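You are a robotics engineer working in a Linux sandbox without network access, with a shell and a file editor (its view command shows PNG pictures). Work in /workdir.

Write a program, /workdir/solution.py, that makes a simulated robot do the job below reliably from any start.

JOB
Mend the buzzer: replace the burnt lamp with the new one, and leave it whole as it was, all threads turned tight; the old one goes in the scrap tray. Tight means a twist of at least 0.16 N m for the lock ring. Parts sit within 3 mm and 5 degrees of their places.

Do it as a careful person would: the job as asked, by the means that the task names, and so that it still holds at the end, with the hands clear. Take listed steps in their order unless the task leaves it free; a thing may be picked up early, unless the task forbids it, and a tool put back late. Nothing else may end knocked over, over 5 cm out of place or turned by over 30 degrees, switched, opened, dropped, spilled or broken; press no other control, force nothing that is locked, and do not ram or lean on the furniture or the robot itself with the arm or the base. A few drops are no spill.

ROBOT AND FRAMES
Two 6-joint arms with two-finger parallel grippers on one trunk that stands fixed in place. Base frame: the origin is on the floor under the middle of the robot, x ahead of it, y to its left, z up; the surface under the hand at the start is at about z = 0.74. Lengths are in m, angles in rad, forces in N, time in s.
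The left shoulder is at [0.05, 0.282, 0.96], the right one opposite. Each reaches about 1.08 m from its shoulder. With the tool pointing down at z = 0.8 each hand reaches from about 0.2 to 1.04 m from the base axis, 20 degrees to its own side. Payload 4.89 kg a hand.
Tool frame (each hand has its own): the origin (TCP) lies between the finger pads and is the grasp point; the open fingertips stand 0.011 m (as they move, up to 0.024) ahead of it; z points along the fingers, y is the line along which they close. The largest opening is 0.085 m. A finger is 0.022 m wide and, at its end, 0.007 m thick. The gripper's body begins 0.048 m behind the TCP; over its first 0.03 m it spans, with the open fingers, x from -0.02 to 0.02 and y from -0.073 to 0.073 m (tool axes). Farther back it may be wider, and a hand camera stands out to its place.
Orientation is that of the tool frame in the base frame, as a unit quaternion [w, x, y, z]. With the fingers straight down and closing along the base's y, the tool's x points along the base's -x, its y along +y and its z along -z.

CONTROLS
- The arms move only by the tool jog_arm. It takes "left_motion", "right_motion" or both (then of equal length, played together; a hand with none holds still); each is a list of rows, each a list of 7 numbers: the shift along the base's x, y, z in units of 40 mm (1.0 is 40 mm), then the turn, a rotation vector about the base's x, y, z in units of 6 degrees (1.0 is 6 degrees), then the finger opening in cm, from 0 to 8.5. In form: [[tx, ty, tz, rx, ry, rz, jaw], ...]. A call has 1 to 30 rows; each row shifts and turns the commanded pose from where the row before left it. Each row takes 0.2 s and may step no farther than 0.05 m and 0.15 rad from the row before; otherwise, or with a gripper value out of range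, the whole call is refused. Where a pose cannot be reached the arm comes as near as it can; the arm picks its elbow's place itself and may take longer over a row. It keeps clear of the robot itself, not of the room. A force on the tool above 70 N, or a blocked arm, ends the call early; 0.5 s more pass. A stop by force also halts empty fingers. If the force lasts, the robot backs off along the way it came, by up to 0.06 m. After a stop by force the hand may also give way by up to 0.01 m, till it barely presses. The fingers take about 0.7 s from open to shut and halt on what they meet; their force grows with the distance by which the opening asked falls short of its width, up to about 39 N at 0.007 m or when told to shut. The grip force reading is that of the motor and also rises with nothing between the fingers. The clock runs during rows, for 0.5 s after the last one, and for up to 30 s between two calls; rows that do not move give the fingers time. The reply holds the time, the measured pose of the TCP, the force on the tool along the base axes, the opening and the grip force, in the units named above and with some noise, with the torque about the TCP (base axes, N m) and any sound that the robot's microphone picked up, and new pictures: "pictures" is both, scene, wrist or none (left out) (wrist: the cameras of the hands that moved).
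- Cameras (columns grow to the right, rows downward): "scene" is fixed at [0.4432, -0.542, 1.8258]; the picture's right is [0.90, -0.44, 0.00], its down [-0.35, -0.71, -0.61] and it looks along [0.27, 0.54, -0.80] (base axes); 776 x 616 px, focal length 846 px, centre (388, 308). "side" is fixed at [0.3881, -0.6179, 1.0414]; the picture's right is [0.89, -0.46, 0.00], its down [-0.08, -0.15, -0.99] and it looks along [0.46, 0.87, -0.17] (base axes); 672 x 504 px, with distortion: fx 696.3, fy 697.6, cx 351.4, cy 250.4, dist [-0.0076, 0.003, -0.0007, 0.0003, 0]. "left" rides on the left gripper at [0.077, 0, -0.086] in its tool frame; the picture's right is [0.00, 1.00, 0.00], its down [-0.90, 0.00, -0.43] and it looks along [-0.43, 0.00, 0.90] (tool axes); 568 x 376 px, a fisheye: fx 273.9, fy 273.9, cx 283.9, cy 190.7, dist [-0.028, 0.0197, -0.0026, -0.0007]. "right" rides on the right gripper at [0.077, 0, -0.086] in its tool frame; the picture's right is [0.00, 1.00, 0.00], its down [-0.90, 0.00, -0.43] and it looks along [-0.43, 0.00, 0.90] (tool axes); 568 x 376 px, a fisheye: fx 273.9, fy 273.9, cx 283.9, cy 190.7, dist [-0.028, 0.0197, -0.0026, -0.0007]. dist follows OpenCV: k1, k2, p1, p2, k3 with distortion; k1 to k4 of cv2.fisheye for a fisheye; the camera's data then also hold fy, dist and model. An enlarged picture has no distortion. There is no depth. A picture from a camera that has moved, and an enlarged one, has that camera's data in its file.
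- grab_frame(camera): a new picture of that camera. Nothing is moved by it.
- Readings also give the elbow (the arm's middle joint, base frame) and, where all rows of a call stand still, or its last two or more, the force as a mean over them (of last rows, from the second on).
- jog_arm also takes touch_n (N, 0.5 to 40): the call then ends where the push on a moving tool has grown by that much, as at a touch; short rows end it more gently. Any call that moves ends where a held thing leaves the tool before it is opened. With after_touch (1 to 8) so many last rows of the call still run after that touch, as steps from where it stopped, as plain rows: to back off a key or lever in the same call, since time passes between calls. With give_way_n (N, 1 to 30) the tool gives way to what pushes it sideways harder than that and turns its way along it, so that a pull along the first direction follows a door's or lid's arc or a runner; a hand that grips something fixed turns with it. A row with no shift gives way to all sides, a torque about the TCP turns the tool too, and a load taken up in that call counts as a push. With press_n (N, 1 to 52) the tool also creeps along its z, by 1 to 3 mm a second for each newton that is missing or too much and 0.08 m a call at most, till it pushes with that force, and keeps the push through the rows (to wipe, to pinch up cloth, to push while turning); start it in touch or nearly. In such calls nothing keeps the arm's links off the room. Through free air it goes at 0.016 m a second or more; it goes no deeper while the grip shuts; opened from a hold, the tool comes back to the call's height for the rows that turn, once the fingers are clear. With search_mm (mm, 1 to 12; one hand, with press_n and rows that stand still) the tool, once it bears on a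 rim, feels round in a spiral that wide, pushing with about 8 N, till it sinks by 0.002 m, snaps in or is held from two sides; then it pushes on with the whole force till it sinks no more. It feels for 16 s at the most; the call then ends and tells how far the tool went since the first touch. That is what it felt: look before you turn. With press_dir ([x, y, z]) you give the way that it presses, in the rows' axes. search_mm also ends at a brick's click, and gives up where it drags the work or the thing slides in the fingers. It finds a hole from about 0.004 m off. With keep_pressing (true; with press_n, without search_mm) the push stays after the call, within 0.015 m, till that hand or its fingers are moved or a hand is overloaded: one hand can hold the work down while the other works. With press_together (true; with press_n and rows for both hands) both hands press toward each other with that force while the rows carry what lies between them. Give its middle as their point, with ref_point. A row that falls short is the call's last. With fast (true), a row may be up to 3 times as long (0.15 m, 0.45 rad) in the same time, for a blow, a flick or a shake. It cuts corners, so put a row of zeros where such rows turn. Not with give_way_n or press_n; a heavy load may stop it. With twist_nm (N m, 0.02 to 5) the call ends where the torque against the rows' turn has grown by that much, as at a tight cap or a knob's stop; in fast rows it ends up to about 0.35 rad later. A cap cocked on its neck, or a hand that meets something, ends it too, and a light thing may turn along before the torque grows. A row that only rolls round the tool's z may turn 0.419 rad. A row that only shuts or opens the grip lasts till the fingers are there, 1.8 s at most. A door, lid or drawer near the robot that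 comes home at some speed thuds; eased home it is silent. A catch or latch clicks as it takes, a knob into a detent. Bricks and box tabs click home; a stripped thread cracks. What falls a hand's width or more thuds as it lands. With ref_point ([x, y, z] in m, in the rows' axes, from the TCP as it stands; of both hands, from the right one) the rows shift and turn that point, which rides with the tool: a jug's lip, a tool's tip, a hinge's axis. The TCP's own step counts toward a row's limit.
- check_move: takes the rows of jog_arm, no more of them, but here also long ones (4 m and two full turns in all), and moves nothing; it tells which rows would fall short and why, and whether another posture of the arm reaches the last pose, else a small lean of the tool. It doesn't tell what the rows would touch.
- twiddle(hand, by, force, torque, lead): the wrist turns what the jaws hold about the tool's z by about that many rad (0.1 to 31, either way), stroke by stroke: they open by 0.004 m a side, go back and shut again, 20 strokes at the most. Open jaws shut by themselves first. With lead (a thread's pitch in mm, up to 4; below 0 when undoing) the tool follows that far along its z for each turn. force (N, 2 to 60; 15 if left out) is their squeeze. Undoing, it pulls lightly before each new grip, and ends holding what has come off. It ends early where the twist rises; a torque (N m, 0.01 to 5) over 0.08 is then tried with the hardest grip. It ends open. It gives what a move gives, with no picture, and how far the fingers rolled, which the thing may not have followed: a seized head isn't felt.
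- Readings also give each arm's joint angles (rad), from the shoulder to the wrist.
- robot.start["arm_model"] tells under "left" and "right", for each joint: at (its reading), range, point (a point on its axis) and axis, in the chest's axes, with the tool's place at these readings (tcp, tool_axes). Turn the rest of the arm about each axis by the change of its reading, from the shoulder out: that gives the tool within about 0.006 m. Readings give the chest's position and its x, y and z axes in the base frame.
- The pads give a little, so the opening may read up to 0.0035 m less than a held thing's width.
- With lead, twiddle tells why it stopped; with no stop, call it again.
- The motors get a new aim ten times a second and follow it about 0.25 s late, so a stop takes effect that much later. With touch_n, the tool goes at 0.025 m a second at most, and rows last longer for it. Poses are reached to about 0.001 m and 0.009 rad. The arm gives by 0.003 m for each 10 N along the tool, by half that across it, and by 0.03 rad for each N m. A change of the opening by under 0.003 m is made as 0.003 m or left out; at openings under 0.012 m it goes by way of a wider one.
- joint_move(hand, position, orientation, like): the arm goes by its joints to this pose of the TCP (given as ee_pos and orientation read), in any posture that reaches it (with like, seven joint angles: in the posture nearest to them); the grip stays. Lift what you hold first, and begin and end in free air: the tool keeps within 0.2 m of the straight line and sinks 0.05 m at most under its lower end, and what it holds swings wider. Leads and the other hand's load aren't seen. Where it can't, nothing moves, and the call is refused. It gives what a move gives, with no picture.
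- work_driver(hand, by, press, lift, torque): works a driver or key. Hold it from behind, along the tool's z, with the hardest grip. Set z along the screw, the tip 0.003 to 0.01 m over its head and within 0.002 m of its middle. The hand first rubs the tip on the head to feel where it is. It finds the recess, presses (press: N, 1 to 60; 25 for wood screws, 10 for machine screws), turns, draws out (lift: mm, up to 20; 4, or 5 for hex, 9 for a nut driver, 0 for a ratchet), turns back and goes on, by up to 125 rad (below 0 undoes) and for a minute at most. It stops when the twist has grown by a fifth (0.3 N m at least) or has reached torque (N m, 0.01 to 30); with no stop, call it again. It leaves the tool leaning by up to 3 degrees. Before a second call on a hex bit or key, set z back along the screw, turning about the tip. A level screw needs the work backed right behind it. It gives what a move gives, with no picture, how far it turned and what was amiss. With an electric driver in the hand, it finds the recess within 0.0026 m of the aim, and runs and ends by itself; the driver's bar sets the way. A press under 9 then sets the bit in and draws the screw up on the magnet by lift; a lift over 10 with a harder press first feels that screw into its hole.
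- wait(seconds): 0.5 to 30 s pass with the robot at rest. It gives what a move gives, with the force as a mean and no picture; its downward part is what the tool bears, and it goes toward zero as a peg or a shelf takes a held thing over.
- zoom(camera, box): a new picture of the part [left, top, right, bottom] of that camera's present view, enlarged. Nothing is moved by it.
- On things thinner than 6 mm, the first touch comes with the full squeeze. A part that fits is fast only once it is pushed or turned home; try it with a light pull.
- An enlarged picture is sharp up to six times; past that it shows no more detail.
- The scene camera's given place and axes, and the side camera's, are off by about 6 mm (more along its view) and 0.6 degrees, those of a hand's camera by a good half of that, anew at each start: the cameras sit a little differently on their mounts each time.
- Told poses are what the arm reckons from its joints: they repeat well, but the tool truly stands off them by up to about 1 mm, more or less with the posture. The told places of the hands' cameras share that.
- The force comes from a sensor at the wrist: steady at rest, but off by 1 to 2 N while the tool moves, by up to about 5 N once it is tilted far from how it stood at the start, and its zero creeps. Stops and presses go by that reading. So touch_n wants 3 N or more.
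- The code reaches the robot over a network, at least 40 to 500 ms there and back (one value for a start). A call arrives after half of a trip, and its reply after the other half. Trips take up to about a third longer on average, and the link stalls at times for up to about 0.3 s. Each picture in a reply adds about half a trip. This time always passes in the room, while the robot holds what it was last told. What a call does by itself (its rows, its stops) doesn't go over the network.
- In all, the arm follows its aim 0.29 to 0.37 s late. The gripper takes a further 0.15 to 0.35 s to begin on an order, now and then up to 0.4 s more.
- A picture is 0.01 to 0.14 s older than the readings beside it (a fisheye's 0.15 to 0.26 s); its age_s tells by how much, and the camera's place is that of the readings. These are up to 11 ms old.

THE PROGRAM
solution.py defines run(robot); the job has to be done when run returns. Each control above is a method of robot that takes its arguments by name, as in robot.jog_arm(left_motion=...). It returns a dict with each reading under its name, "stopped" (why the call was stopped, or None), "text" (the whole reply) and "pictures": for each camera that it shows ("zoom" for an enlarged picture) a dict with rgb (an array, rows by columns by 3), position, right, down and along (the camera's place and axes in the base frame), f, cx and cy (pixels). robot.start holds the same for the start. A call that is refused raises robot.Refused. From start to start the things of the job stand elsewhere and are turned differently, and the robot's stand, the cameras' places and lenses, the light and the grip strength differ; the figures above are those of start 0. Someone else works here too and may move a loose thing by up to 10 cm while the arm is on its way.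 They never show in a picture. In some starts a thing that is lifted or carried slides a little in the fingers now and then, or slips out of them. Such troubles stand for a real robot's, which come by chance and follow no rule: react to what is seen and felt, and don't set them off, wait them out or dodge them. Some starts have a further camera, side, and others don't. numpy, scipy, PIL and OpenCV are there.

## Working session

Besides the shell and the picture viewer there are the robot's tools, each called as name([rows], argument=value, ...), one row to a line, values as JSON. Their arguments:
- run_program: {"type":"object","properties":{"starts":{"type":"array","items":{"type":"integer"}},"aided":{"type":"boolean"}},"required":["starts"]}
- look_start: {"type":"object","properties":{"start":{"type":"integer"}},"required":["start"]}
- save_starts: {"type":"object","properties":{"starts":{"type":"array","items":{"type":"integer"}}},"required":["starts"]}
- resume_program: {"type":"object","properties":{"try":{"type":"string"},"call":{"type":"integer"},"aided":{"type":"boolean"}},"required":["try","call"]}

Start 0 reads:
time: 0.0
left_ee_pos: [0.6191, 0.2454, 1.0098]
left_orientation: [0.0, 0.0, 1.0, 0.0]
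left_force: [-0.4, 0.1, 0.4]
left_torque: [-0.02, -0.06, 0.01]
left_gripper_width: 0.0851
left_grasp_force: 0.2
left_joint angles: [0.072, 0.232, 0.0, 1.655, 1.887, 1.571, 0.072]
left_elbow: [0.1569, 0.4059, 1.3742]
right_ee_pos: [0.5847, -0.2092, 0.9995]
right_orientation: [0.0, 0.001, 1.0, 0.0]
right_force: [-0.1, -0.1, -0.1]
right_torque: [0.01, -0.02, 0.0]
right_gripper_width: 0.0851
right_grasp_force: 0.1
right_joint angles: [0.143, 0.194, 0.0, 1.731, 1.923, 1.571, 0.143]
right_elbow: [0.1399, -0.4009, 1.3771]
chest position: [-0.0001, 0.0001, 0.96]
chest axes: [[1.0, 0.0, 0.0], [0.0, 1.0, 0.0], [0.0, 0.0, 1.0]]
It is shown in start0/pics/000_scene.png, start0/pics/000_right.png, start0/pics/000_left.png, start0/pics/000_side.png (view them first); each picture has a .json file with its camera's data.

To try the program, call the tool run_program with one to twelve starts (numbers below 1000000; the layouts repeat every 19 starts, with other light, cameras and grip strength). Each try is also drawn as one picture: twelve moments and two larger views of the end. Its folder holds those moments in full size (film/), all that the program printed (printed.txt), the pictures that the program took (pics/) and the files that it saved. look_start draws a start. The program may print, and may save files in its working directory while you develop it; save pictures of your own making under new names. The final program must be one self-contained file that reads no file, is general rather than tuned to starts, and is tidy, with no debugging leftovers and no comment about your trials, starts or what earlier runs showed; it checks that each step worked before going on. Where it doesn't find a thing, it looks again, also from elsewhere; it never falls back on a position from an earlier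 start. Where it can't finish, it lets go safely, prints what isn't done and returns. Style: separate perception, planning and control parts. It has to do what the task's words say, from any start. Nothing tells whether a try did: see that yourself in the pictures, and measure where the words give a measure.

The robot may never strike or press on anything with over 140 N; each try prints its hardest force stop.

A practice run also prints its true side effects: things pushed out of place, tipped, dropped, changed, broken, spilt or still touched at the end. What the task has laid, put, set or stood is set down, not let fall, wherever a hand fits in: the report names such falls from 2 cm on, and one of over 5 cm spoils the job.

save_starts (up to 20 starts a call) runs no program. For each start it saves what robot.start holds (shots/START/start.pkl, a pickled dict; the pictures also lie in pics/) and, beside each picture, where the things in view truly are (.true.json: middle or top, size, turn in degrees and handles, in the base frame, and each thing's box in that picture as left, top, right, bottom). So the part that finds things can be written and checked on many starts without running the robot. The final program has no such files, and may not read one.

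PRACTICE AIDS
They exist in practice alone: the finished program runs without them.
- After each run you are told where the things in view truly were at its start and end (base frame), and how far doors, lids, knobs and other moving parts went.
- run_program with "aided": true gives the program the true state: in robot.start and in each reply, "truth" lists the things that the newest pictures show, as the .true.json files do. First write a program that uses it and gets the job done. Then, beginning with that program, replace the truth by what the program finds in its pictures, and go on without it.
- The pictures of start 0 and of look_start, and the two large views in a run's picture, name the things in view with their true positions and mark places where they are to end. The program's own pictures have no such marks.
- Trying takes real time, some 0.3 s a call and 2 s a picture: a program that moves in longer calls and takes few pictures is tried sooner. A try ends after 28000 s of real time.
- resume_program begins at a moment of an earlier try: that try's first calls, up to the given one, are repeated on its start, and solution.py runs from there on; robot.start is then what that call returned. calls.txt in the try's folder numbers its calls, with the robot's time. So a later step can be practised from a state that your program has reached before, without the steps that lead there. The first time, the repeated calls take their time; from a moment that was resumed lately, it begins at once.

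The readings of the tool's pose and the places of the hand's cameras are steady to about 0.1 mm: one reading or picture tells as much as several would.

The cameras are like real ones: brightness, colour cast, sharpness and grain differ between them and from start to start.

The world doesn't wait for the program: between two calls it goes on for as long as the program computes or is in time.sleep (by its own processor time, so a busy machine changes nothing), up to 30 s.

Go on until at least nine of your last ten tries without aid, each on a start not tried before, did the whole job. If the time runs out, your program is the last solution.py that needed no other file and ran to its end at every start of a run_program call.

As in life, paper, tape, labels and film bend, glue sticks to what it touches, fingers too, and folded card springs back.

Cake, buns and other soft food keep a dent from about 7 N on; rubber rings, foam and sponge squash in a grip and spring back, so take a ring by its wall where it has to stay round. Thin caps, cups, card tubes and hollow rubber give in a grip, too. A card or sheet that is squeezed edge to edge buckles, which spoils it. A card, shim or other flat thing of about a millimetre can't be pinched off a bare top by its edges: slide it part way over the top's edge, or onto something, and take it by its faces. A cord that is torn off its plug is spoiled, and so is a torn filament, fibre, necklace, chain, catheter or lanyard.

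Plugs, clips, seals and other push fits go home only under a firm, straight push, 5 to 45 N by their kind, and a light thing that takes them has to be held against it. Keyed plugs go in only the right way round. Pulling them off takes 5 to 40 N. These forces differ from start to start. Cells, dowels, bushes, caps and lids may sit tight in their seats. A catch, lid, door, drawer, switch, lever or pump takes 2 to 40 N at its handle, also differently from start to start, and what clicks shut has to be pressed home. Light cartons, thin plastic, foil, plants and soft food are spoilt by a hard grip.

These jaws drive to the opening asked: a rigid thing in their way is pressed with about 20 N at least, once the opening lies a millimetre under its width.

```bash
cd /workdir && ls -laR . | head -50 && cat start0/pics/*.json; nproc; free -g; python3 -V
```

```text
.:
total 16
drwxr-xr-x  4 agent agent 4096 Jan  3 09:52 .
drwxr-xr-x 22 root  root  4096 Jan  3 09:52 ..
drwxr-xr-x  2 agent agent 4096 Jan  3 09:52 pics
drwxr-xr-x  3 agent agent 4096 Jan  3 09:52 start0

./pics:
total 8
drwxr-xr-x 2 agent agent 4096 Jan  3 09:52 .
drwxr-xr-x 4 agent agent 4096 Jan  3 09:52 ..

./start0:
total 12
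drwxr-xr-x 3 agent agent 4096 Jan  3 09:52 .
drwxr-xr-x 4 agent agent 4096 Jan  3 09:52 ..
drwxr-xr-x 2 agent agent 4096 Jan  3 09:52 pics

./start0/pics:
total 1844
drwxr-xr-x 2 agent agent   4096 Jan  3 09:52 .
drwxr-xr-x 3 agent agent   4096 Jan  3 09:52 ..
-rw-r--r-- 1 agent agent    272 Jan  1  1970 000_left.json
-rw-r--r-- 1 agent agent 316693 Jan  1  1970 000_left.png
-rw-r--r-- 1 agent agent    271 Jan  1  1970 000_right.json
-rw-r--r-- 1 agent agent 301770 Jan  1  1970 000_right.png
-rw-r--r-- 1 agent agent    197 Jan  1  1970 000_scene.json
-rw-r--r-- 1 agent agent 692510 Jan  1  1970 000_scene.png
-rw-r--r-- 1 agent agent    275 Jan  1  1970 000_side.json
-rw-r--r-- 1 agent agent 543430 Jan  1  1970 000_side.png
{"position": [0.5433, 0.2448, 1.0966], "right": [-0.0003, 1.0, 0.0007], "down": [0.9032, 0.0001, 0.4293], "along": [0.4293, 0.0008, -0.9032], "f": 273.9, "cx": 283.9, "cy": 190.7, "fy": 273.9, "dist": [-0.028, 0.0197, -0.0026, -0.0007], "model": "fisheye", "age_s": 0.206}{"position": [0.5087, -0.2095, 1.085], "right": [0.0008, 1.0, 0.0008], "down": [0.9031, -0.001, 0.4295], "along": [0.4295, 0.0004, -0.9031], "f": 273.9, "cx": 283.9, "cy": 190.7, "fy": 273.9, "dist": [-0.028, 0.0197, -0.0026, -0.0007], "model": "fisheye", "age_s": 0.234}{"position": [0.4432, -0.542, 1.8258], "right": [0.8982, -0.4397, 0.0], "down": [-0.3498, -0.7147, -0.6057], "along": [0.2663, 0.544, -0.7957], "f": 846.2, "cx": 388.0, "cy": 308.0, "age_s": 0.024}{"position": [0.3881, -0.6179, 1.0414], "right": [0.8855, -0.4646, 0.0], "down": [-0.0779, -0.1484, -0.9858], "along": [0.458, 0.873, -0.1676], "f": 696.3, "cx": 351.4, "cy": 250.4, "fy": 697.6, "dist": [-0.0076, 0.003, -0.0007, 0.0003, 0], "model": "radial", "age_s": 0.032}2
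               total        used        free      shared  buff/cache   available
Mem:               3           0           3           0           0           3
Swap:              0           0           0
Python 3.13.15
```

View /workdir/start0/pics/000_scene.png

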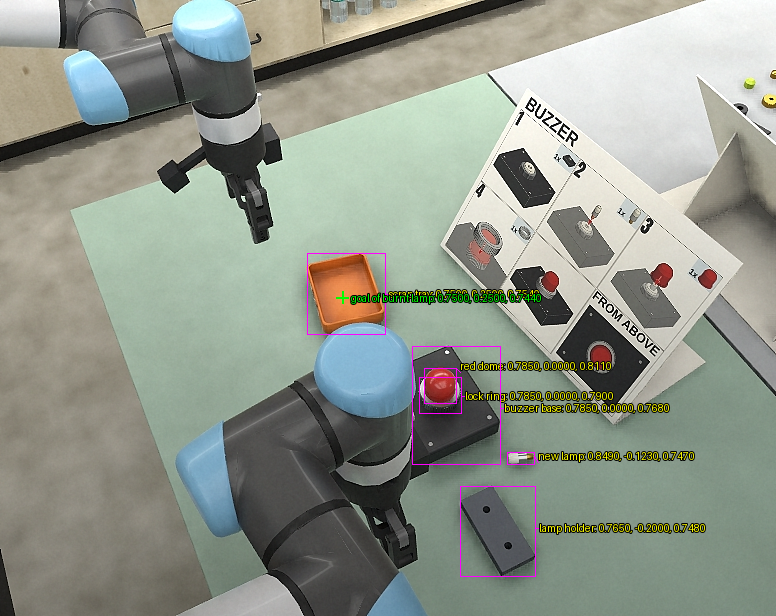

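View /workdir/start0/pics/000_right.png

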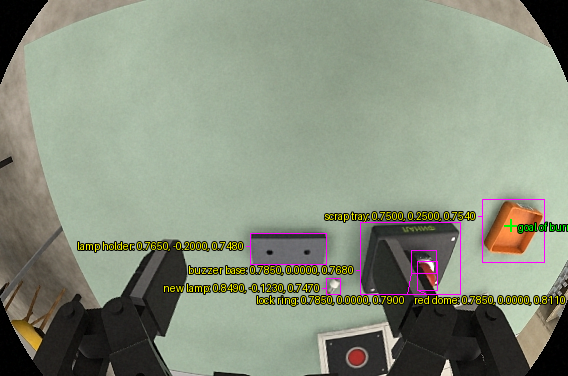

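View /workdir/start0/pics/000_left.png

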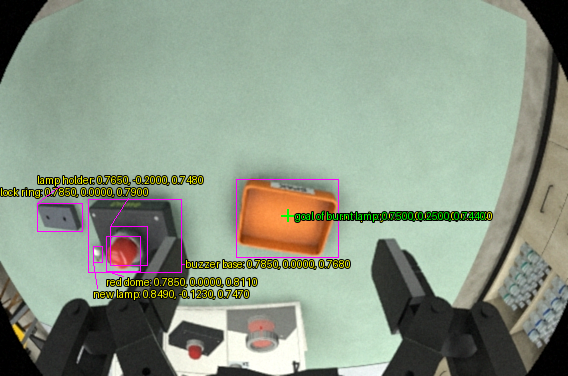

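View /workdir/start0/pics/000_side.png

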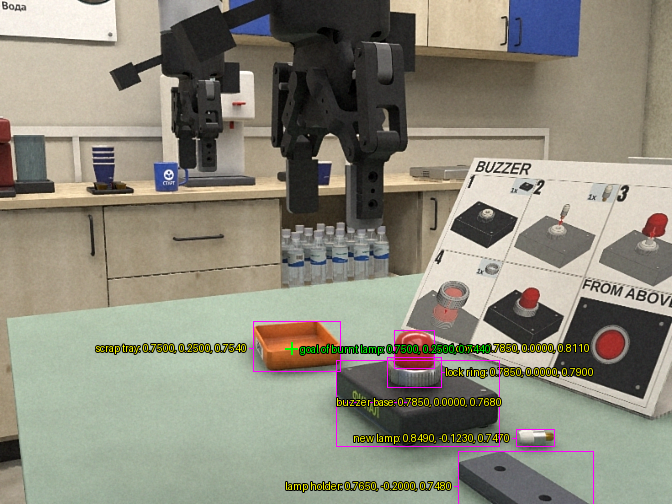

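save_starts(starts=[0,1,2,3,4,5,6,7,8,9,10,11,12,13,14,15,16,17,18])

```text
shots/0: start.pkl, pics/000_scene.true.json, pics/000_right.true.json, pics/000_left.true.json, pics/000_side.true.json
shots/1: start.pkl, pics/000_scene.true.json, pics/000_right.true.json, pics/000_left.true.json, pics/000_side.true.json
shots/2: start.pkl, pics/000_scene.true.json, pics/000_right.true.json, pics/000_left.true.json, pics/000_side.true.json
shots/3: start.pkl, pics/000_scene.true.json, pics/000_right.true.json, pics/000_left.true.json, pics/000_side.true.json
shots/4: start.pkl, pics/000_scene.true.json, pics/000_right.true.json, pics/000_left.true.json, pics/000_side.true.json
shots/5: start.pkl, pics/000_scene.true.json, pics/000_right.true.json, pics/000_left.true.json, pics/000_side.true.json
shots/6: start.pkl, pics/000_scene.true.json, pics/000_right.true.json, pics/000_left.true.json, pics/000_side.true.json
shots/7: start.pkl, pics/000_scene.true.json, pics/000_right.true.json, pics/000_left.true.json, pics/000_side.true.json
shots/8: start.pkl, pics/000_scene.true.json, pics/000_right.true.json, pics/000_left.true.json, pics/000_side.true.json
shots/9: start.pkl, pics/000_scene.true.json, pics/000_right.true.json, pics/000_left.true.json, pics/000_side.true.json
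shots/10: start.pkl, pics/000_scene.true.json, pics/000_right.true.json, pics/000_left.true.json, pics/000_side.true.json
shots/11: start.pkl, pics/000_scene.true.json, pics/000_right.true.json, pics/000_left.true.json, pics/000_side.true.json
shots/12: start.pkl, pics/000_scene.true.json, pics/000_right.true.json, pics/000_left.true.json, pics/000_side.true.json
shots/13: start.pkl, pics/000_scene.true.json, pics/000_right.true.json, pics/000_left.true.json, pics/000_side.true.json
shots/14: start.pkl, pics/000_scene.true.json, pics/000_right.true.json, pics/000_left.true.json, pics/000_side.true.json
shots/15: start.pkl, pics/000_scene.true.json, pics/000_right.true.json, pics/000_left.true.json, pics/000_side.true.json
shots/16: start.pkl, pics/000_scene.true.json, pics/000_right.true.json, pics/000_left.true.json, pics/000_side.true.json
shots/17: start.pkl, pics/000_scene.true.json, pics/000_right.true.json, pics/000_left.true.json, pics/000_side.true.json
shots/18: start.pkl, pics/000_scene.true.json, pics/000_right.true.json, pics/000_left.true.json, pics/000_side.true.json
```

```bash
cd /workdir && cat shots/0/pics/000_scene.true.json; echo; python3 -c "
import pickle
s=pickle.load(open('shots/0/start.pkl','rb'))
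for k,v in s.items():
    if k=='pictures':
        for c,p in v.items(): print(c,{kk:(vv if kk!='rgb' else vv.shape) for kk,vv in p.items()})
    else: print(k,v)
"; ls shots/*/pics | head -30; pip list 2>/dev/null
```

```text
{"time_s": 0.0, "things": [{"name": "red dome", "centre": [0.785, 0.0, 0.811], "size": [0.049, 0.049, 0.042], "yaw": -90.0, "tilt": 0, "foot_top_z": [0.79, 0.832], "box": [424, 368, 456, 403]}, {"name": "new lamp", "centre": [0.849, -0.123, 0.747], "size": [0.015, 0.015, 0.036], "yaw": -22.0, "tilt": 90, "foot_top_z": [0.74, 0.755], "box": [507, 452, 534, 464]}, {"name": "lock ring", "centre": [0.785, 0.0, 0.79], "size": [0.06, 0.06, 0.017], "yaw": -90.0, "tilt": 0, "foot_top_z": [0.781, 0.798], "box": [419, 377, 461, 413]}, {"name": "buzz scrap", "top": [0.75, 0.25, 0.744], "size": [0.122, 0.092], "yaw": -101.0}, {"name": "scrap tray", "centre": [0.75, 0.25, 0.754], "size": [0.13, 0.1, 0.028], "yaw": -101.0, "tilt": 0, "foot_top_z": [0.74, 0.768], "box": [307, 253, 385, 334]}, {"name": "lamp holder", "centre": [0.765, -0.2, 0.748], "size": [0.11, 0.05, 0.016], "yaw": -90.0, "tilt": 0, "foot_top_z": [0.74, 0.756], "box": [460, 486, 535, 576]}, {"name": "buzzer base", "centre": [0.785, 0.0, 0.768], "size": [0.15, 0.12, 0.056], "yaw": -90.0, "tilt": 0, "foot_top_z": [0.74, 0.796], "box": [412, 346, 500, 464]}]}
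stopped None
text time: 0.0
left_ee_pos: [0.6191, 0.2454, 1.0098]
left_orientation: [0.0, 0.0, 1.0, 0.0]
left_force: [-0.4, 0.1, 0.4]
left_torque: [-0.02, -0.06, 0.01]
left_gripper_width: 0.0851
left_grasp_force: 0.2
left_joint angles: [0.072, 0.232, 0.0, 1.655, 1.887, 1.571, 0.072]
left_elbow: [0.1569, 0.4059, 1.3742]
right_ee_pos: [0.5847, -0.2092, 0.9995]
right_orientation: [0.0, 0.001, 1.0, 0.0]
right_force: [-0.1, -0.1, -0.1]
right_torque: [0.01, -0.02, 0.0]
right_gripper_width: 0.0851
right_grasp_force: 0.1
right_joint angles: [0.143, 0.194, 0.0, 1.731, 1.923, 1.571, 0.143]
right_elbow: [0.1399, -0.4009, 1.3771]
chest position: [-0.0001, 0.0001, 0.96]
chest axes: [[1.0, 0.0, 0.0], [0.0, 1.0, 0.0], [0.0, 0.0, 1.0]]
time 0.0
left_ee_pos [0.6191, 0.2454, 1.0098]
left_orientation [0.0, 0.0, 1.0, 0.0]
left_force [-0.4, 0.1, 0.4]
left_torque [-0.02, -0.06, 0.01]
left_gripper_width 0.0851
left_grasp_force 0.2
left_joint angles [0.072, 0.232, 0.0, 1.655, 1.887, 1.571, 0.072]
left_elbow [0.1569, 0.4059, 1.3742]
right_ee_pos [0.5847, -0.2092, 0.9995]
right_orientation [0.0, 0.001, 1.0, 0.0]
right_force [-0.1, -0.1, -0.1]
right_torque [0.01, -0.02, 0.0]
right_gripper_width 0.0851
right_grasp_force 0.1
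right_joint angles [0.143, 0.194, 0.0, 1.731, 1.923, 1.571, 0.143]
right_elbow [0.1399, -0.4009, 1.3771]
chest position [-0.0001, 0.0001, 0.96]
chest axes [[1.0, 0.0, 0.0], [0.0, 1.0, 0.0], [0.0, 0.0, 1.0]]
scene {'position': array([ 0.4432, -0.542 ,  1.8258]), 'right': array([ 0.8982, -0.4397,  0.    ]), 'down': array([-0.3498, -0.7147, -0.6057]), 'along': array([ 0.2663,  0.544 , -0.7957]), 'f': 846.2, 'cx': 388.0, 'cy': 308.0, 'age_s': 0.024, 'rgb': (616, 776, 3)}
right {'position': array([ 0.5087, -0.2095,  1.085 ]), 'right': array([8.e-04, 1.e+00, 8.e-04]), 'down': array([ 0.9031, -0.001 ,  0.4295]), 'along': array([ 4.295e-01,  4.000e-04, -9.031e-01]), 'f': 273.9, 'cx': 283.9, 'cy': 190.7, 'fy': 273.9, 'dist': array([-0.028 ,  0.0197, -0.0026, -0.0007]), 'model': 'fisheye', 'age_s': 0.234, 'rgb': (376, 568, 3)}
left {'position': array([0.5433, 0.2448, 1.0966]), 'right': array([-3.e-04,  1.e+00,  7.e-04]), 'down': array([9.032e-01, 1.000e-04, 4.293e-01]), 'along': array([ 4.293e-01,  8.000e-04, -9.032e-01]), 'f': 273.9, 'cx': 283.9, 'cy': 190.7, 'fy': 273.9, 'dist': array([-0.028 ,  0.0197, -0.0026, -0.0007]), 'model': 'fisheye', 'age_s': 0.206, 'rgb': (376, 568, 3)}
side {'position': array([ 0.3881, -0.6179,  1.0414]), 'right': array([ 0.8855, -0.4646,  0.    ]), 'down': array([-0.0779, -0.1484, -0.9858]), 'along': array([ 0.458 ,  0.873 , -0.1676]), 'f': 696.3, 'cx': 351.4, 'cy': 250.4, 'fy': 697.6, 'dist': array([-0.0076,  0.003 , -0.0007,  0.0003,  0.    ]), 'model': 'radial', 'age_s': 0.032, 'rgb': (504, 672, 3)}
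arm_model {'left': {'at': [0.07191, 0.23178, 0.00017, 1.65492, 1.88618, 1.57062, 0.07208], 'range': [[-2.96706, 2.96706], [-1.65806, 1.95477], [0.0, 0.0], [0.03491, 2.86234], [-1.15192, 4.76475], [-2.96706, 2.96706], [-3.05433, 3.05433]], 'point': [[0.06, 0.42, 0.0], [0.0501, 0.2824, 0.0], [0.0501, 0.2824, 0.0], [0.1569, 0.406, 0.4136], [0.5285, 0.3792, 0.2919], [0.5194, 0.2526, 0.2919], [0.6191, 0.2454, 0.1918]], 'axis': [[0.0, 0.0, -1.0], [0.0719, 0.9974, 0.0], [0.0, 0.0, 0.0], [0.0719, 0.9974, 0.0], [-0.0719, -0.9974, 0.0], [0.9974, -0.0719, -0.0004], [0.0004, 0.0001, 1.0]], 'slides': [False, False, False, False, False, False, False], 'tcp': [0.619, 0.2453, 0.0498], 'tool_axes': [[-1.0, -0.0001, 0.0004], [-0.0001, 1.0, -0.0001], [-0.0004, -0.0001, -1.0]]}, 'right': {'at': [0.14312, 0.19338, 0.0, 1.73067, 1.92405, 1.57097, 0.14399], 'range': [[-2.96706, 2.96706], [-1.65806, 1.95477], [0.0, 0.0], [0.03491, 2.86234], [-1.15192, 4.76475], [-2.96706, 2.96706], [-3.05433, 3.05433]], 'point': [[0.06, -0.42, 0.0], [0.0403, -0.2834, 0.0], [0.0403, -0.2834, 0.0], [0.1399, -0.4014, 0.4171], [0.5039, -0.349, 0.2815], [0.4858, -0.2233, 0.2815], [0.5848, -0.209, 0.1815]], 'axis': [[0.0, 0.0, 1.0], [-0.1426, 0.9898, 0.0], [0.0, 0.0, 0.0], [-0.1426, 0.9898, 0.0], [0.1426, -0.9898, 0.0], [-0.9898, -0.1426, 0.0], [0.0001, -0.0001, -1.0]], 'slides': [False, False, False, False, False, False, False], 'tcp': [0.5848, -0.2091, 0.0394], 'tool_axes': [[-1.0, 0.0009, -0.0001], [0.0009, 1.0, -0.0001], [0.0001, -0.0001, -1.0]]}}
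shots/0/pics:
000_left.json
000_left.png
000_left.true.json
000_right.json
000_right.png
000_right.true.json
000_scene.json
000_scene.png
000_scene.true.json
000_side.json
000_side.png
000_side.true.json

shots/1/pics:
000_left.json
000_left.png
000_left.true.json
000_right.json
000_right.png
000_right.true.json
000_scene.json
000_scene.png
000_scene.true.json
000_side.json
000_side.png
000_side.true.json

shots/10/pics:
000_left.json
```

```bash
cd /workdir && mkdir -p tmp && python3 -c "
import json,pickle,glob
import numpy as np
from PIL import Image
for i in range(19):
    s=pickle.load(open(f'shots/{i}/start.pkl','rb'))
    th={}
    for f in glob.glob(f'shots/{i}/pics/*.true.json'):
        for t in json.load(open(f))['things']: th[t['name']]=t
    print('==',i,list(s['pictures']),s['left_ee_pos'],s['right_ee_pos'],s['chest position'], s['pictures']['scene']['position'])
    for n,t in sorted(th.items()):
        print('   ',n,t.get('centre',t.get('top')),t['size'],t['yaw'],t.get('tilt'),t.get('foot_top_z'))
ims=[Image.fromarray(pickle.load(open(f'shots/{i}/start.pkl','rb'))['pictures']['scene']['rgb']) for i in range(19)]
print([im.size for im in ims])
for k in range(0,19,4):
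    M=Image.new('RGB',(776*2,616*2))
    for j,im in enumerate(ims[k:k+4]): M.paste(im,((j%2)*776,(j//2)*616))
    M.save(f'tmp/m{k//4}.png')
"; python3 -c "
import cv2,scipy,numpy,PIL;print(cv2.__version__,scipy.__version__,numpy.__version__,PIL.__version__)"
```

```text
== 0 ['scene', 'right', 'left', 'side'] [0.6191, 0.2454, 1.0098] [0.5847, -0.2092, 0.9995] [-0.0001, 0.0001, 0.96] [ 0.4432 -0.542   1.8258]
    buzz scrap [0.75, 0.25, 0.744] [0.122, 0.092] -101.0 None None
    buzzer base [0.785, 0.0, 0.768] [0.15, 0.12, 0.056] -90.0 0 [0.74, 0.796]
    lamp holder [0.765, -0.2, 0.748] [0.11, 0.05, 0.016] -90.0 0 [0.74, 0.756]
    lock ring [0.785, 0.0, 0.79] [0.06, 0.06, 0.017] -90.0 0 [0.781, 0.798]
    new lamp [0.849, -0.123, 0.747] [0.015, 0.015, 0.036] -22.0 90 [0.74, 0.755]
    red dome [0.785, 0.0, 0.811] [0.049, 0.049, 0.042] -90.0 0 [0.79, 0.832]
    scrap tray [0.75, 0.25, 0.754] [0.13, 0.1, 0.028] -101.0 0 [0.74, 0.768]
== 1 ['scene', 'right', 'left', 'side'] [0.689, 0.2014, 0.9987] [0.6618, -0.3207, 1.0577] [0.0001, 0.0001, 0.96] [1.1379 0.1208 1.5452]
    buzz scrap [0.744, 0.149, 0.744] [0.122, 0.092] -63.0 None None
    buzzer base [0.735, -0.05, 0.768] [0.15, 0.12, 0.056] -90.0 0 [0.74, 0.796]
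    lamp holder [0.715, -0.25, 0.748] [0.11, 0.05, 0.016] -90.0 0 [0.74, 0.756]
    lock ring [0.735, -0.05, 0.79] [0.06, 0.06, 0.017] -90.0 0 [0.781, 0.798]
    new lamp [0.842, -0.113, 0.747] [0.015, 0.015, 0.036] -164.0 90 [0.74, 0.755]
    red dome [0.735, -0.05, 0.811] [0.049, 0.049, 0.042] -90.0 0 [0.79, 0.832]
    scrap tray [0.744, 0.149, 0.754] [0.13, 0.1, 0.028] -63.0 0 [0.74, 0.768]
== 2 ['scene', 'right', 'left', 'side'] [0.5696, 0.353, 1.0624] [0.6163, -0.2257, 1.0505] [-0.0001, -0.0001, 0.9601] [0.1575 0.6091 1.3567]
    buzz scrap [0.744, 0.198, 0.744] [0.122, 0.092] -104.0 None None
    buzzer base [0.735, 0.0, 0.768] [0.15, 0.12, 0.056] -90.0 0 [0.74, 0.796]
    lamp holder [0.715, -0.2, 0.748] [0.11, 0.05, 0.016] -90.0 0 [0.74, 0.756]
    lock ring [0.735, 0.0, 0.79] [0.06, 0.06, 0.017] -90.0 0 [0.781, 0.798]
    new lamp [0.618, 0.058, 0.747] [0.015, 0.015, 0.036] 51.0 90 [0.74, 0.755]
    red dome [0.735, 0.0, 0.811] [0.049, 0.049, 0.042] -90.0 0 [0.79, 0.832]
    scrap tray [0.744, 0.198, 0.754] [0.13, 0.1, 0.028] -104.0 0 [0.74, 0.768]
== 3 ['scene', 'right', 'left', 'side'] [0.519, 0.2111, 1.0546] [0.6255, -0.2776, 1.0281] [0.0, -0.0, 0.9599] [ 1.124  -0.2613  1.5742]
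    buzz scrap [0.625, 0.206, 0.744] [0.122, 0.092] -70.0 None None
    buzzer base [0.735, 0.0, 0.768] [0.15, 0.12, 0.056] -90.0 0 [0.74, 0.796]
    lamp holder [0.715, -0.2, 0.748] [0.11, 0.05, 0.016] -90.0 0 [0.74, 0.756]
    leaflet [0.96, -0.128, 0.873] [0.42, 0.193, 0.265] -79.0 0 [0.74, 1.005]
    lock ring [0.735, 0.0, 0.79] [0.06, 0.06, 0.017] -90.0 0 [0.781, 0.798]
    new lamp [0.761, -0.264, 0.747] [0.015, 0.015, 0.036] 1.0 90 [0.74, 0.755]
    red dome [0.735, 0.0, 0.811] [0.049, 0.049, 0.042] -90.0 0 [0.79, 0.832]
    scrap tray [0.625, 0.206, 0.754] [0.13, 0.1, 0.028] -70.0 0 [0.74, 0.768]
== 4 ['scene', 'right', 'left', 'side'] [0.5802, 0.2201, 1.0321] [0.5336, -0.1706, 1.0355] [0.0001, -0.0001, 0.9601] [ 0.4711 -0.3901  1.5309]
    buzz scrap [0.829, 0.174, 0.744] [0.122, 0.092] -96.0 None None
    buzzer base [0.785, 0.0, 0.768] [0.15, 0.12, 0.056] -90.0 0 [0.74, 0.796]
    lamp holder [0.765, -0.2, 0.748] [0.11, 0.05, 0.016] -90.0 0 [0.74, 0.756]
    lock ring [0.785, 0.0, 0.79] [0.06, 0.06, 0.017] -90.0 0 [0.781, 0.798]
    new lamp [0.874, -0.011, 0.747] [0.015, 0.015, 0.036] 82.0 90 [0.74, 0.755]
    red dome [0.785, 0.0, 0.811] [0.049, 0.049, 0.042] -90.0 0 [0.79, 0.832]
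    scrap tray [0.829, 0.174, 0.754] [0.13, 0.1, 0.028] -96.0 0 [0.74, 0.768]
== 5 ['scene', 'right', 'left', 'side'] [0.5912, 0.178, 1.0257] [0.6538, -0.3199, 1.0991] [0.0001, -0.0002, 0.96] [ 0.1767 -0.6042  1.382 ]
    buzz scrap [0.635, 0.165, 0.744] [0.122, 0.092] -68.0 None None
    buzzer base [0.735, -0.05, 0.768] [0.15, 0.12, 0.056] -90.0 0 [0.74, 0.796]
    lamp holder [0.715, -0.25, 0.748] [0.11, 0.05, 0.016] -90.0 0 [0.74, 0.756]
    lock ring [0.735, -0.05, 0.79] [0.06, 0.06, 0.017] -90.0 0 [0.781, 0.798]
    new lamp [0.6, -0.086, 0.747] [0.015, 0.015, 0.036] 76.0 90 [0.74, 0.755]
    red dome [0.735, -0.05, 0.811] [0.049, 0.049, 0.042] -90.0 0 [0.79, 0.832]
    scrap tray [0.635, 0.165, 0.754] [0.13, 0.1, 0.028] -68.0 0 [0.74, 0.768]
== 6 ['scene', 'right', 'left', 'side'] [0.5157, 0.2215, 1.0672] [0.6134, -0.2295, 1.0608] [-0.0, 0.0, 0.96] [ 0.6701 -0.705   1.382 ]
    buzz scrap [0.87, 0.172, 0.744] [0.122, 0.092] -120.0 None None
    buzzer base [0.785, -0.05, 0.768] [0.15, 0.12, 0.056] -90.0 0 [0.74, 0.796]
    lamp holder [0.765, -0.25, 0.748] [0.11, 0.05, 0.016] -90.0 0 [0.74, 0.756]
    lock ring [0.785, -0.05, 0.79] [0.06, 0.06, 0.017] -90.0 0 [0.781, 0.798]
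    new lamp [0.885, -0.184, 0.747] [0.015, 0.015, 0.036] -127.0 90 [0.74, 0.755]
    red dome [0.785, -0.05, 0.811] [0.049, 0.049, 0.042] -90.0 0 [0.79, 0.832]
== 7 ['scene', 'right', 'left', 'side'] [0.6647, 0.4221, 1.0626] [0.5767, -0.2076, 1.0912] [-0.0001, 0.0, 0.9601] [ 0.5737 -0.4161  1.5416]
    buzz scrap [0.783, 0.301, 0.744] [0.122, 0.092] -118.0 None None
    lamp holder [0.765, -0.15, 0.748] [0.11, 0.05, 0.016] -90.0 0 [0.74, 0.756]
    lock ring [0.785, 0.05, 0.79] [0.06, 0.06, 0.017] -90.0 0 [0.781, 0.798]
    new lamp [0.688, -0.057, 0.747] [0.015, 0.015, 0.036] -11.0 90 [0.74, 0.755]
    red dome [0.785, 0.05, 0.811] [0.049, 0.049, 0.042] -90.0 0 [0.79, 0.832]
    scrap tray [0.783, 0.301, 0.754] [0.13, 0.1, 0.028] -118.0 0 [0.74, 0.768]
== 8 ['scene', 'right', 'left', 'side'] [0.6646, 0.2906, 0.9915] [0.6752, -0.1778, 1.0206] [0.0001, -0.0001, 0.9599] [ 1.0008 -0.4056  1.5339]
    buzz scrap [0.82, 0.274, 0.744] [0.122, 0.092] -62.0 None None
    buzzer base [0.785, 0.05, 0.768] [0.15, 0.12, 0.056] -90.0 0 [0.74, 0.796]
    lamp holder [0.765, -0.15, 0.748] [0.11, 0.05, 0.016] -90.0 0 [0.74, 0.756]
    leaflet [1.035, 0.168, 0.873] [0.42, 0.193, 0.265] -95.0 0 [0.74, 1.005]
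    lock ring [0.785, 0.05, 0.79] [0.06, 0.06, 0.017] -90.0 0 [0.781, 0.798]
    new lamp [0.579, -0.147, 0.747] [0.015, 0.015, 0.036] 92.0 90 [0.74, 0.755]
    red dome [0.785, 0.05, 0.811] [0.049, 0.049, 0.042] -90.0 0 [0.79, 0.832]
    scrap tray [0.82, 0.274, 0.754] [0.13, 0.1, 0.028] -62.0 0 [0.74, 0.768]
== 9 ['scene', 'right', 'left', 'side'] [0.5388, 0.1537, 1.0117] [0.5546, -0.2494, 1.0976] [0.0001, -0.0001, 0.9601] [ 0.3439 -0.6171  1.3181]
    buzz scrap [0.707, 0.191, 0.744] [0.122, 0.092] -60.0 None None
    buzzer base [0.785, -0.05, 0.768] [0.15, 0.12, 0.056] -90.0 0 [0.74, 0.796]
    lamp holder [0.664, -0.161, 0.748] [0.11, 0.05, 0.016] -87.0 0 [0.74, 0.756]
    lock ring [0.785, -0.05, 0.79] [0.06, 0.06, 0.017] -90.0 0 [0.781, 0.798]
    new lamp [0.617, -0.141, 0.747] [0.015, 0.015, 0.036] -126.0 90 [0.739, 0.756]
    red dome [0.785, -0.05, 0.811] [0.049, 0.049, 0.042] -90.0 0 [0.79, 0.832]
    scrap tray [0.707, 0.191, 0.754] [0.13, 0.1, 0.028] -60.0 0 [0.74, 0.768]
== 10 ['scene', 'right', 'left', 'side'] [0.6048, 0.341, 1.006] [0.6702, -0.2323, 1.0426] [-0.0, -0.0001, 0.9602] [ 1.0946 -0.3028  1.4163]
    buzz scrap [0.649, 0.229, 0.744] [0.122, 0.092] -118.0 None None
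    buzzer base [0.735, 0.05, 0.768] [0.15, 0.12, 0.056] -90.0 0 [0.74, 0.796]
    lamp holder [0.602, -0.048, 0.748] [0.11, 0.05, 0.016] -81.0 0 [0.74, 0.756]
    lock ring [0.735, 0.05, 0.79] [0.06, 0.06, 0.017] -90.0 0 [0.781, 0.798]
    new lamp [0.643, -0.11, 0.747] [0.015, 0.015, 0.036] -101.0 90 [0.739, 0.756]
    red dome [0.735, 0.05, 0.811] [0.049, 0.049, 0.042] -90.0 0 [0.79, 0.832]
    scrap tray [0.649, 0.229, 0.754] [0.13, 0.1, 0.028] -118.0 0 [0.74, 0.768]
== 11 ['scene', 'right', 'left', 'side'] [0.6929, 0.2755, 1.0335] [0.598, -0.1771, 1.0587] [-0.0, 0.0, 0.9601] [ 0.7724 -0.4395  1.5903]
    buzz scrap [0.786, 0.264, 0.744] [0.122, 0.092] -100.0 None None
    buzzer base [0.785, 0.05, 0.768] [0.15, 0.12, 0.056] -90.0 0 [0.74, 0.796]
    lamp holder [0.765, -0.15, 0.748] [0.11, 0.05, 0.016] -90.0 0 [0.74, 0.756]
    leaflet [0.978, 0.07, 0.873] [0.42, 0.193, 0.265] -89.0 0 [0.74, 1.005]
    lock ring [0.785, 0.05, 0.79] [0.06, 0.06, 0.017] -90.0 0 [0.781, 0.798]
    new lamp [0.809, -0.262, 0.747] [0.015, 0.015, 0.036] -91.0 90 [0.74, 0.755]
    red dome [0.785, 0.05, 0.811] [0.049, 0.049, 0.042] -90.0 0 [0.79, 0.832]
    scrap tray [0.786, 0.264, 0.754] [0.13, 0.1, 0.028] -100.0 0 [0.74, 0.768]
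== 12 ['scene', 'right', 'left', 'side'] [0.6073, 0.2079, 1.0323] [0.5643, -0.3397, 1.077] [0.0002, -0.0001, 0.9603] [ 0.4973 -0.7054  1.4177]
    buzz scrap [0.841, 0.066, 0.744] [0.122, 0.092] -93.0 None None
    buzzer base [0.785, -0.1, 0.768] [0.15, 0.12, 0.056] -90.0 0 [0.74, 0.796]
    lamp holder [0.765, -0.3, 0.748] [0.11, 0.05, 0.016] -90.0 0 [0.74, 0.756]
    lock ring [0.785, -0.1, 0.79] [0.06, 0.06, 0.017] -90.0 0 [0.781, 0.798]
    new lamp [0.648, -0.179, 0.747] [0.015, 0.015, 0.036] -149.0 90 [0.74, 0.755]
    red dome [0.785, -0.1, 0.811] [0.049, 0.049, 0.042] -90.0 0 [0.79, 0.832]
    scrap tray [0.841, 0.066, 0.754] [0.13, 0.1, 0.028] -93.0 0 [0.74, 0.768]
== 13 ['scene', 'right', 'left', 'side'] [0.5208, 0.207, 1.0508] [0.5366, -0.1609, 1.0814] [-0.0001, 0.0, 0.96] [0.5534 0.5742 1.4852]
    buzz scrap [0.757, 0.172, 0.744] [0.122, 0.092] -102.0 None None
    buzzer base [0.735, 0.0, 0.768] [0.15, 0.12, 0.056] -90.0 0 [0.74, 0.796]
    lamp holder [0.715, -0.2, 0.748] [0.11, 0.05, 0.016] -90.0 0 [0.74, 0.756]
    lock ring [0.735, 0.0, 0.79] [0.06, 0.06, 0.017] -90.0 0 [0.781, 0.798]
    new lamp [0.864, -0.057, 0.747] [0.015, 0.015, 0.036] 100.0 90 [0.74, 0.755]
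    red dome [0.735, 0.0, 0.811] [0.049, 0.049, 0.042] -90.0 0 [0.79, 0.832]
    scrap tray [0.757, 0.172, 0.754] [0.13, 0.1, 0.028] -102.0 0 [0.74, 0.768]
== 14 ['scene', 'right', 'left', 'side'] [0.6178, 0.338, 1.0564] [0.7074, -0.3242, 1.0131] [0.0, -0.0001, 0.9601] [ 1.0255 -0.3896  1.5649]
    buzz scrap [0.811, 0.243, 0.744] [0.122, 0.092] -103.0 None None
    buzzer base [0.735, 0.0, 0.768] [0.15, 0.12, 0.056] -90.0 0 [0.74, 0.796]
    lamp holder [0.715, -0.2, 0.748] [0.11, 0.05, 0.016] -90.0 0 [0.74, 0.756]
    lock ring [0.735, 0.0, 0.79] [0.06, 0.06, 0.017] -90.0 0 [0.781, 0.798]
    new lamp [0.853, -0.212, 0.747] [0.015, 0.015, 0.036] -89.0 90 [0.74, 0.755]
    red dome [0.735, 0.0, 0.811] [0.049, 0.049, 0.042] -90.0 0 [0.79, 0.832]
    scrap tray [0.811, 0.243, 0.754] [0.13, 0.1, 0.028] -103.0 0 [0.74, 0.768]
== 15 ['scene', 'right', 'left', 'side'] [0.573, 0.2655, 1.0387] [0.5088, -0.235, 1.0751] [-0.0001, 0.0001, 0.9601] [1.2119 0.2161 1.5058]
    buzz scrap [0.729, 0.229, 0.744] [0.122, 0.092] -113.0 None None
    buzzer base [0.735, 0.0, 0.768] [0.15, 0.12, 0.056] -90.0 0 [0.74, 0.796]
    lamp holder [0.715, -0.2, 0.748] [0.11, 0.05, 0.016] -90.0 0 [0.74, 0.756]
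    lock ring [0.735, 0.0, 0.79] [0.06, 0.06, 0.017] -90.0 0 [0.781, 0.798]
    new lamp [0.6, -0.201, 0.747] [0.015, 0.015, 0.036] 92.0 90 [0.74, 0.755]
    red dome [0.735, 0.0, 0.811] [0.049, 0.049, 0.042] -90.0 0 [0.79, 0.832]
    scrap tray [0.729, 0.229, 0.754] [0.13, 0.1, 0.028] -113.0 0 [0.74, 0.768]
== 16 ['scene', 'right', 'left', 'side'] [0.5155, 0.2209, 1.0609] [0.6771, -0.2641, 1.006] [0.0001, -0.0, 0.9602] [ 0.741  -0.6805  1.3901]
    buzz scrap [0.807, 0.249, 0.744] [0.122, 0.092] -105.0 None None
    buzzer base [0.785, 0.05, 0.768] [0.15, 0.12, 0.056] -90.0 0 [0.74, 0.796]
    lamp holder [0.765, -0.15, 0.748] [0.11, 0.05, 0.016] -90.0 0 [0.74, 0.756]
    lock ring [0.785, 0.05, 0.79] [0.06, 0.06, 0.017] -90.0 0 [0.781, 0.798]
    new lamp [0.827, -0.25, 0.747] [0.015, 0.015, 0.036] 90.0 90 [0.74, 0.755]
    red dome [0.785, 0.05, 0.811] [0.049, 0.049, 0.042] -90.0 0 [0.79, 0.832]
    scrap tray [0.807, 0.249, 0.754] [0.13, 0.1, 0.028] -105.0 0 [0.74, 0.768]
== 17 ['scene', 'right', 'left', 'side'] [0.5173, 0.2153, 1.0399] [0.6415, -0.3456, 1.0898] [0.0, -0.0, 0.9599] [ 0.6409 -0.605   1.5057]
    buzz scrap [0.715, 0.178, 0.744] [0.122, 0.092] -87.0 None None
    lamp holder [0.765, -0.25, 0.748] [0.11, 0.05, 0.016] -90.0 0 [0.74, 0.756]
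    lock ring [0.785, -0.05, 0.79] [0.06, 0.06, 0.017] -90.0 0 [0.781, 0.798]
    new lamp [0.826, -0.211, 0.747] [0.015, 0.015, 0.036] 147.0 90 [0.74, 0.755]
    red dome [0.785, -0.05, 0.811] [0.049, 0.049, 0.042] -90.0 0 [0.79, 0.832]
    scrap tray [0.715, 0.178, 0.754] [0.13, 0.1, 0.028] -87.0 0 [0.74, 0.768]
== 18 ['scene', 'right', 'left', 'side'] [0.5367, 0.1618, 1.0225] [0.5979, -0.2314, 1.055] [0.0001, 0.0001, 0.96] [0.5342 0.6778 1.4528]
    buzz scrap [0.765, 0.156, 0.744] [0.122, 0.092] -122.0 None None
    buzzer base [0.735, -0.05, 0.768] [0.15, 0.12, 0.056] -90.0 0 [0.74, 0.796]
    lamp holder [0.617, -0.243, 0.748] [0.11, 0.05, 0.016] -84.0 0 [0.74, 0.756]
    lock ring [0.735, -0.05, 0.79] [0.06, 0.06, 0.017] -90.0 0 [0.781, 0.798]
    new lamp [0.575, -0.214, 0.747] [0.015, 0.015, 0.036] 173.0 90 [0.739, 0.756]
    red dome [0.735, -0.05, 0.811] [0.049, 0.049, 0.042] -90.0 0 [0.79, 0.832]
    scrap tray [0.765, 0.156, 0.754] [0.13, 0.1, 0.028] -122.0 0 [0.74, 0.768]
[(776, 616), (776, 616), (776, 616), (776, 616), (776, 616), (776, 616), (776, 616), (776, 616), (776, 616), (776, 616), (776, 616), (776, 616), (776, 616), (776, 616), (776, 616), (776, 616), (776, 616), (776, 616), (776, 616)]
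4.12.0 1.16.1 2.3.5 12.3.0
```

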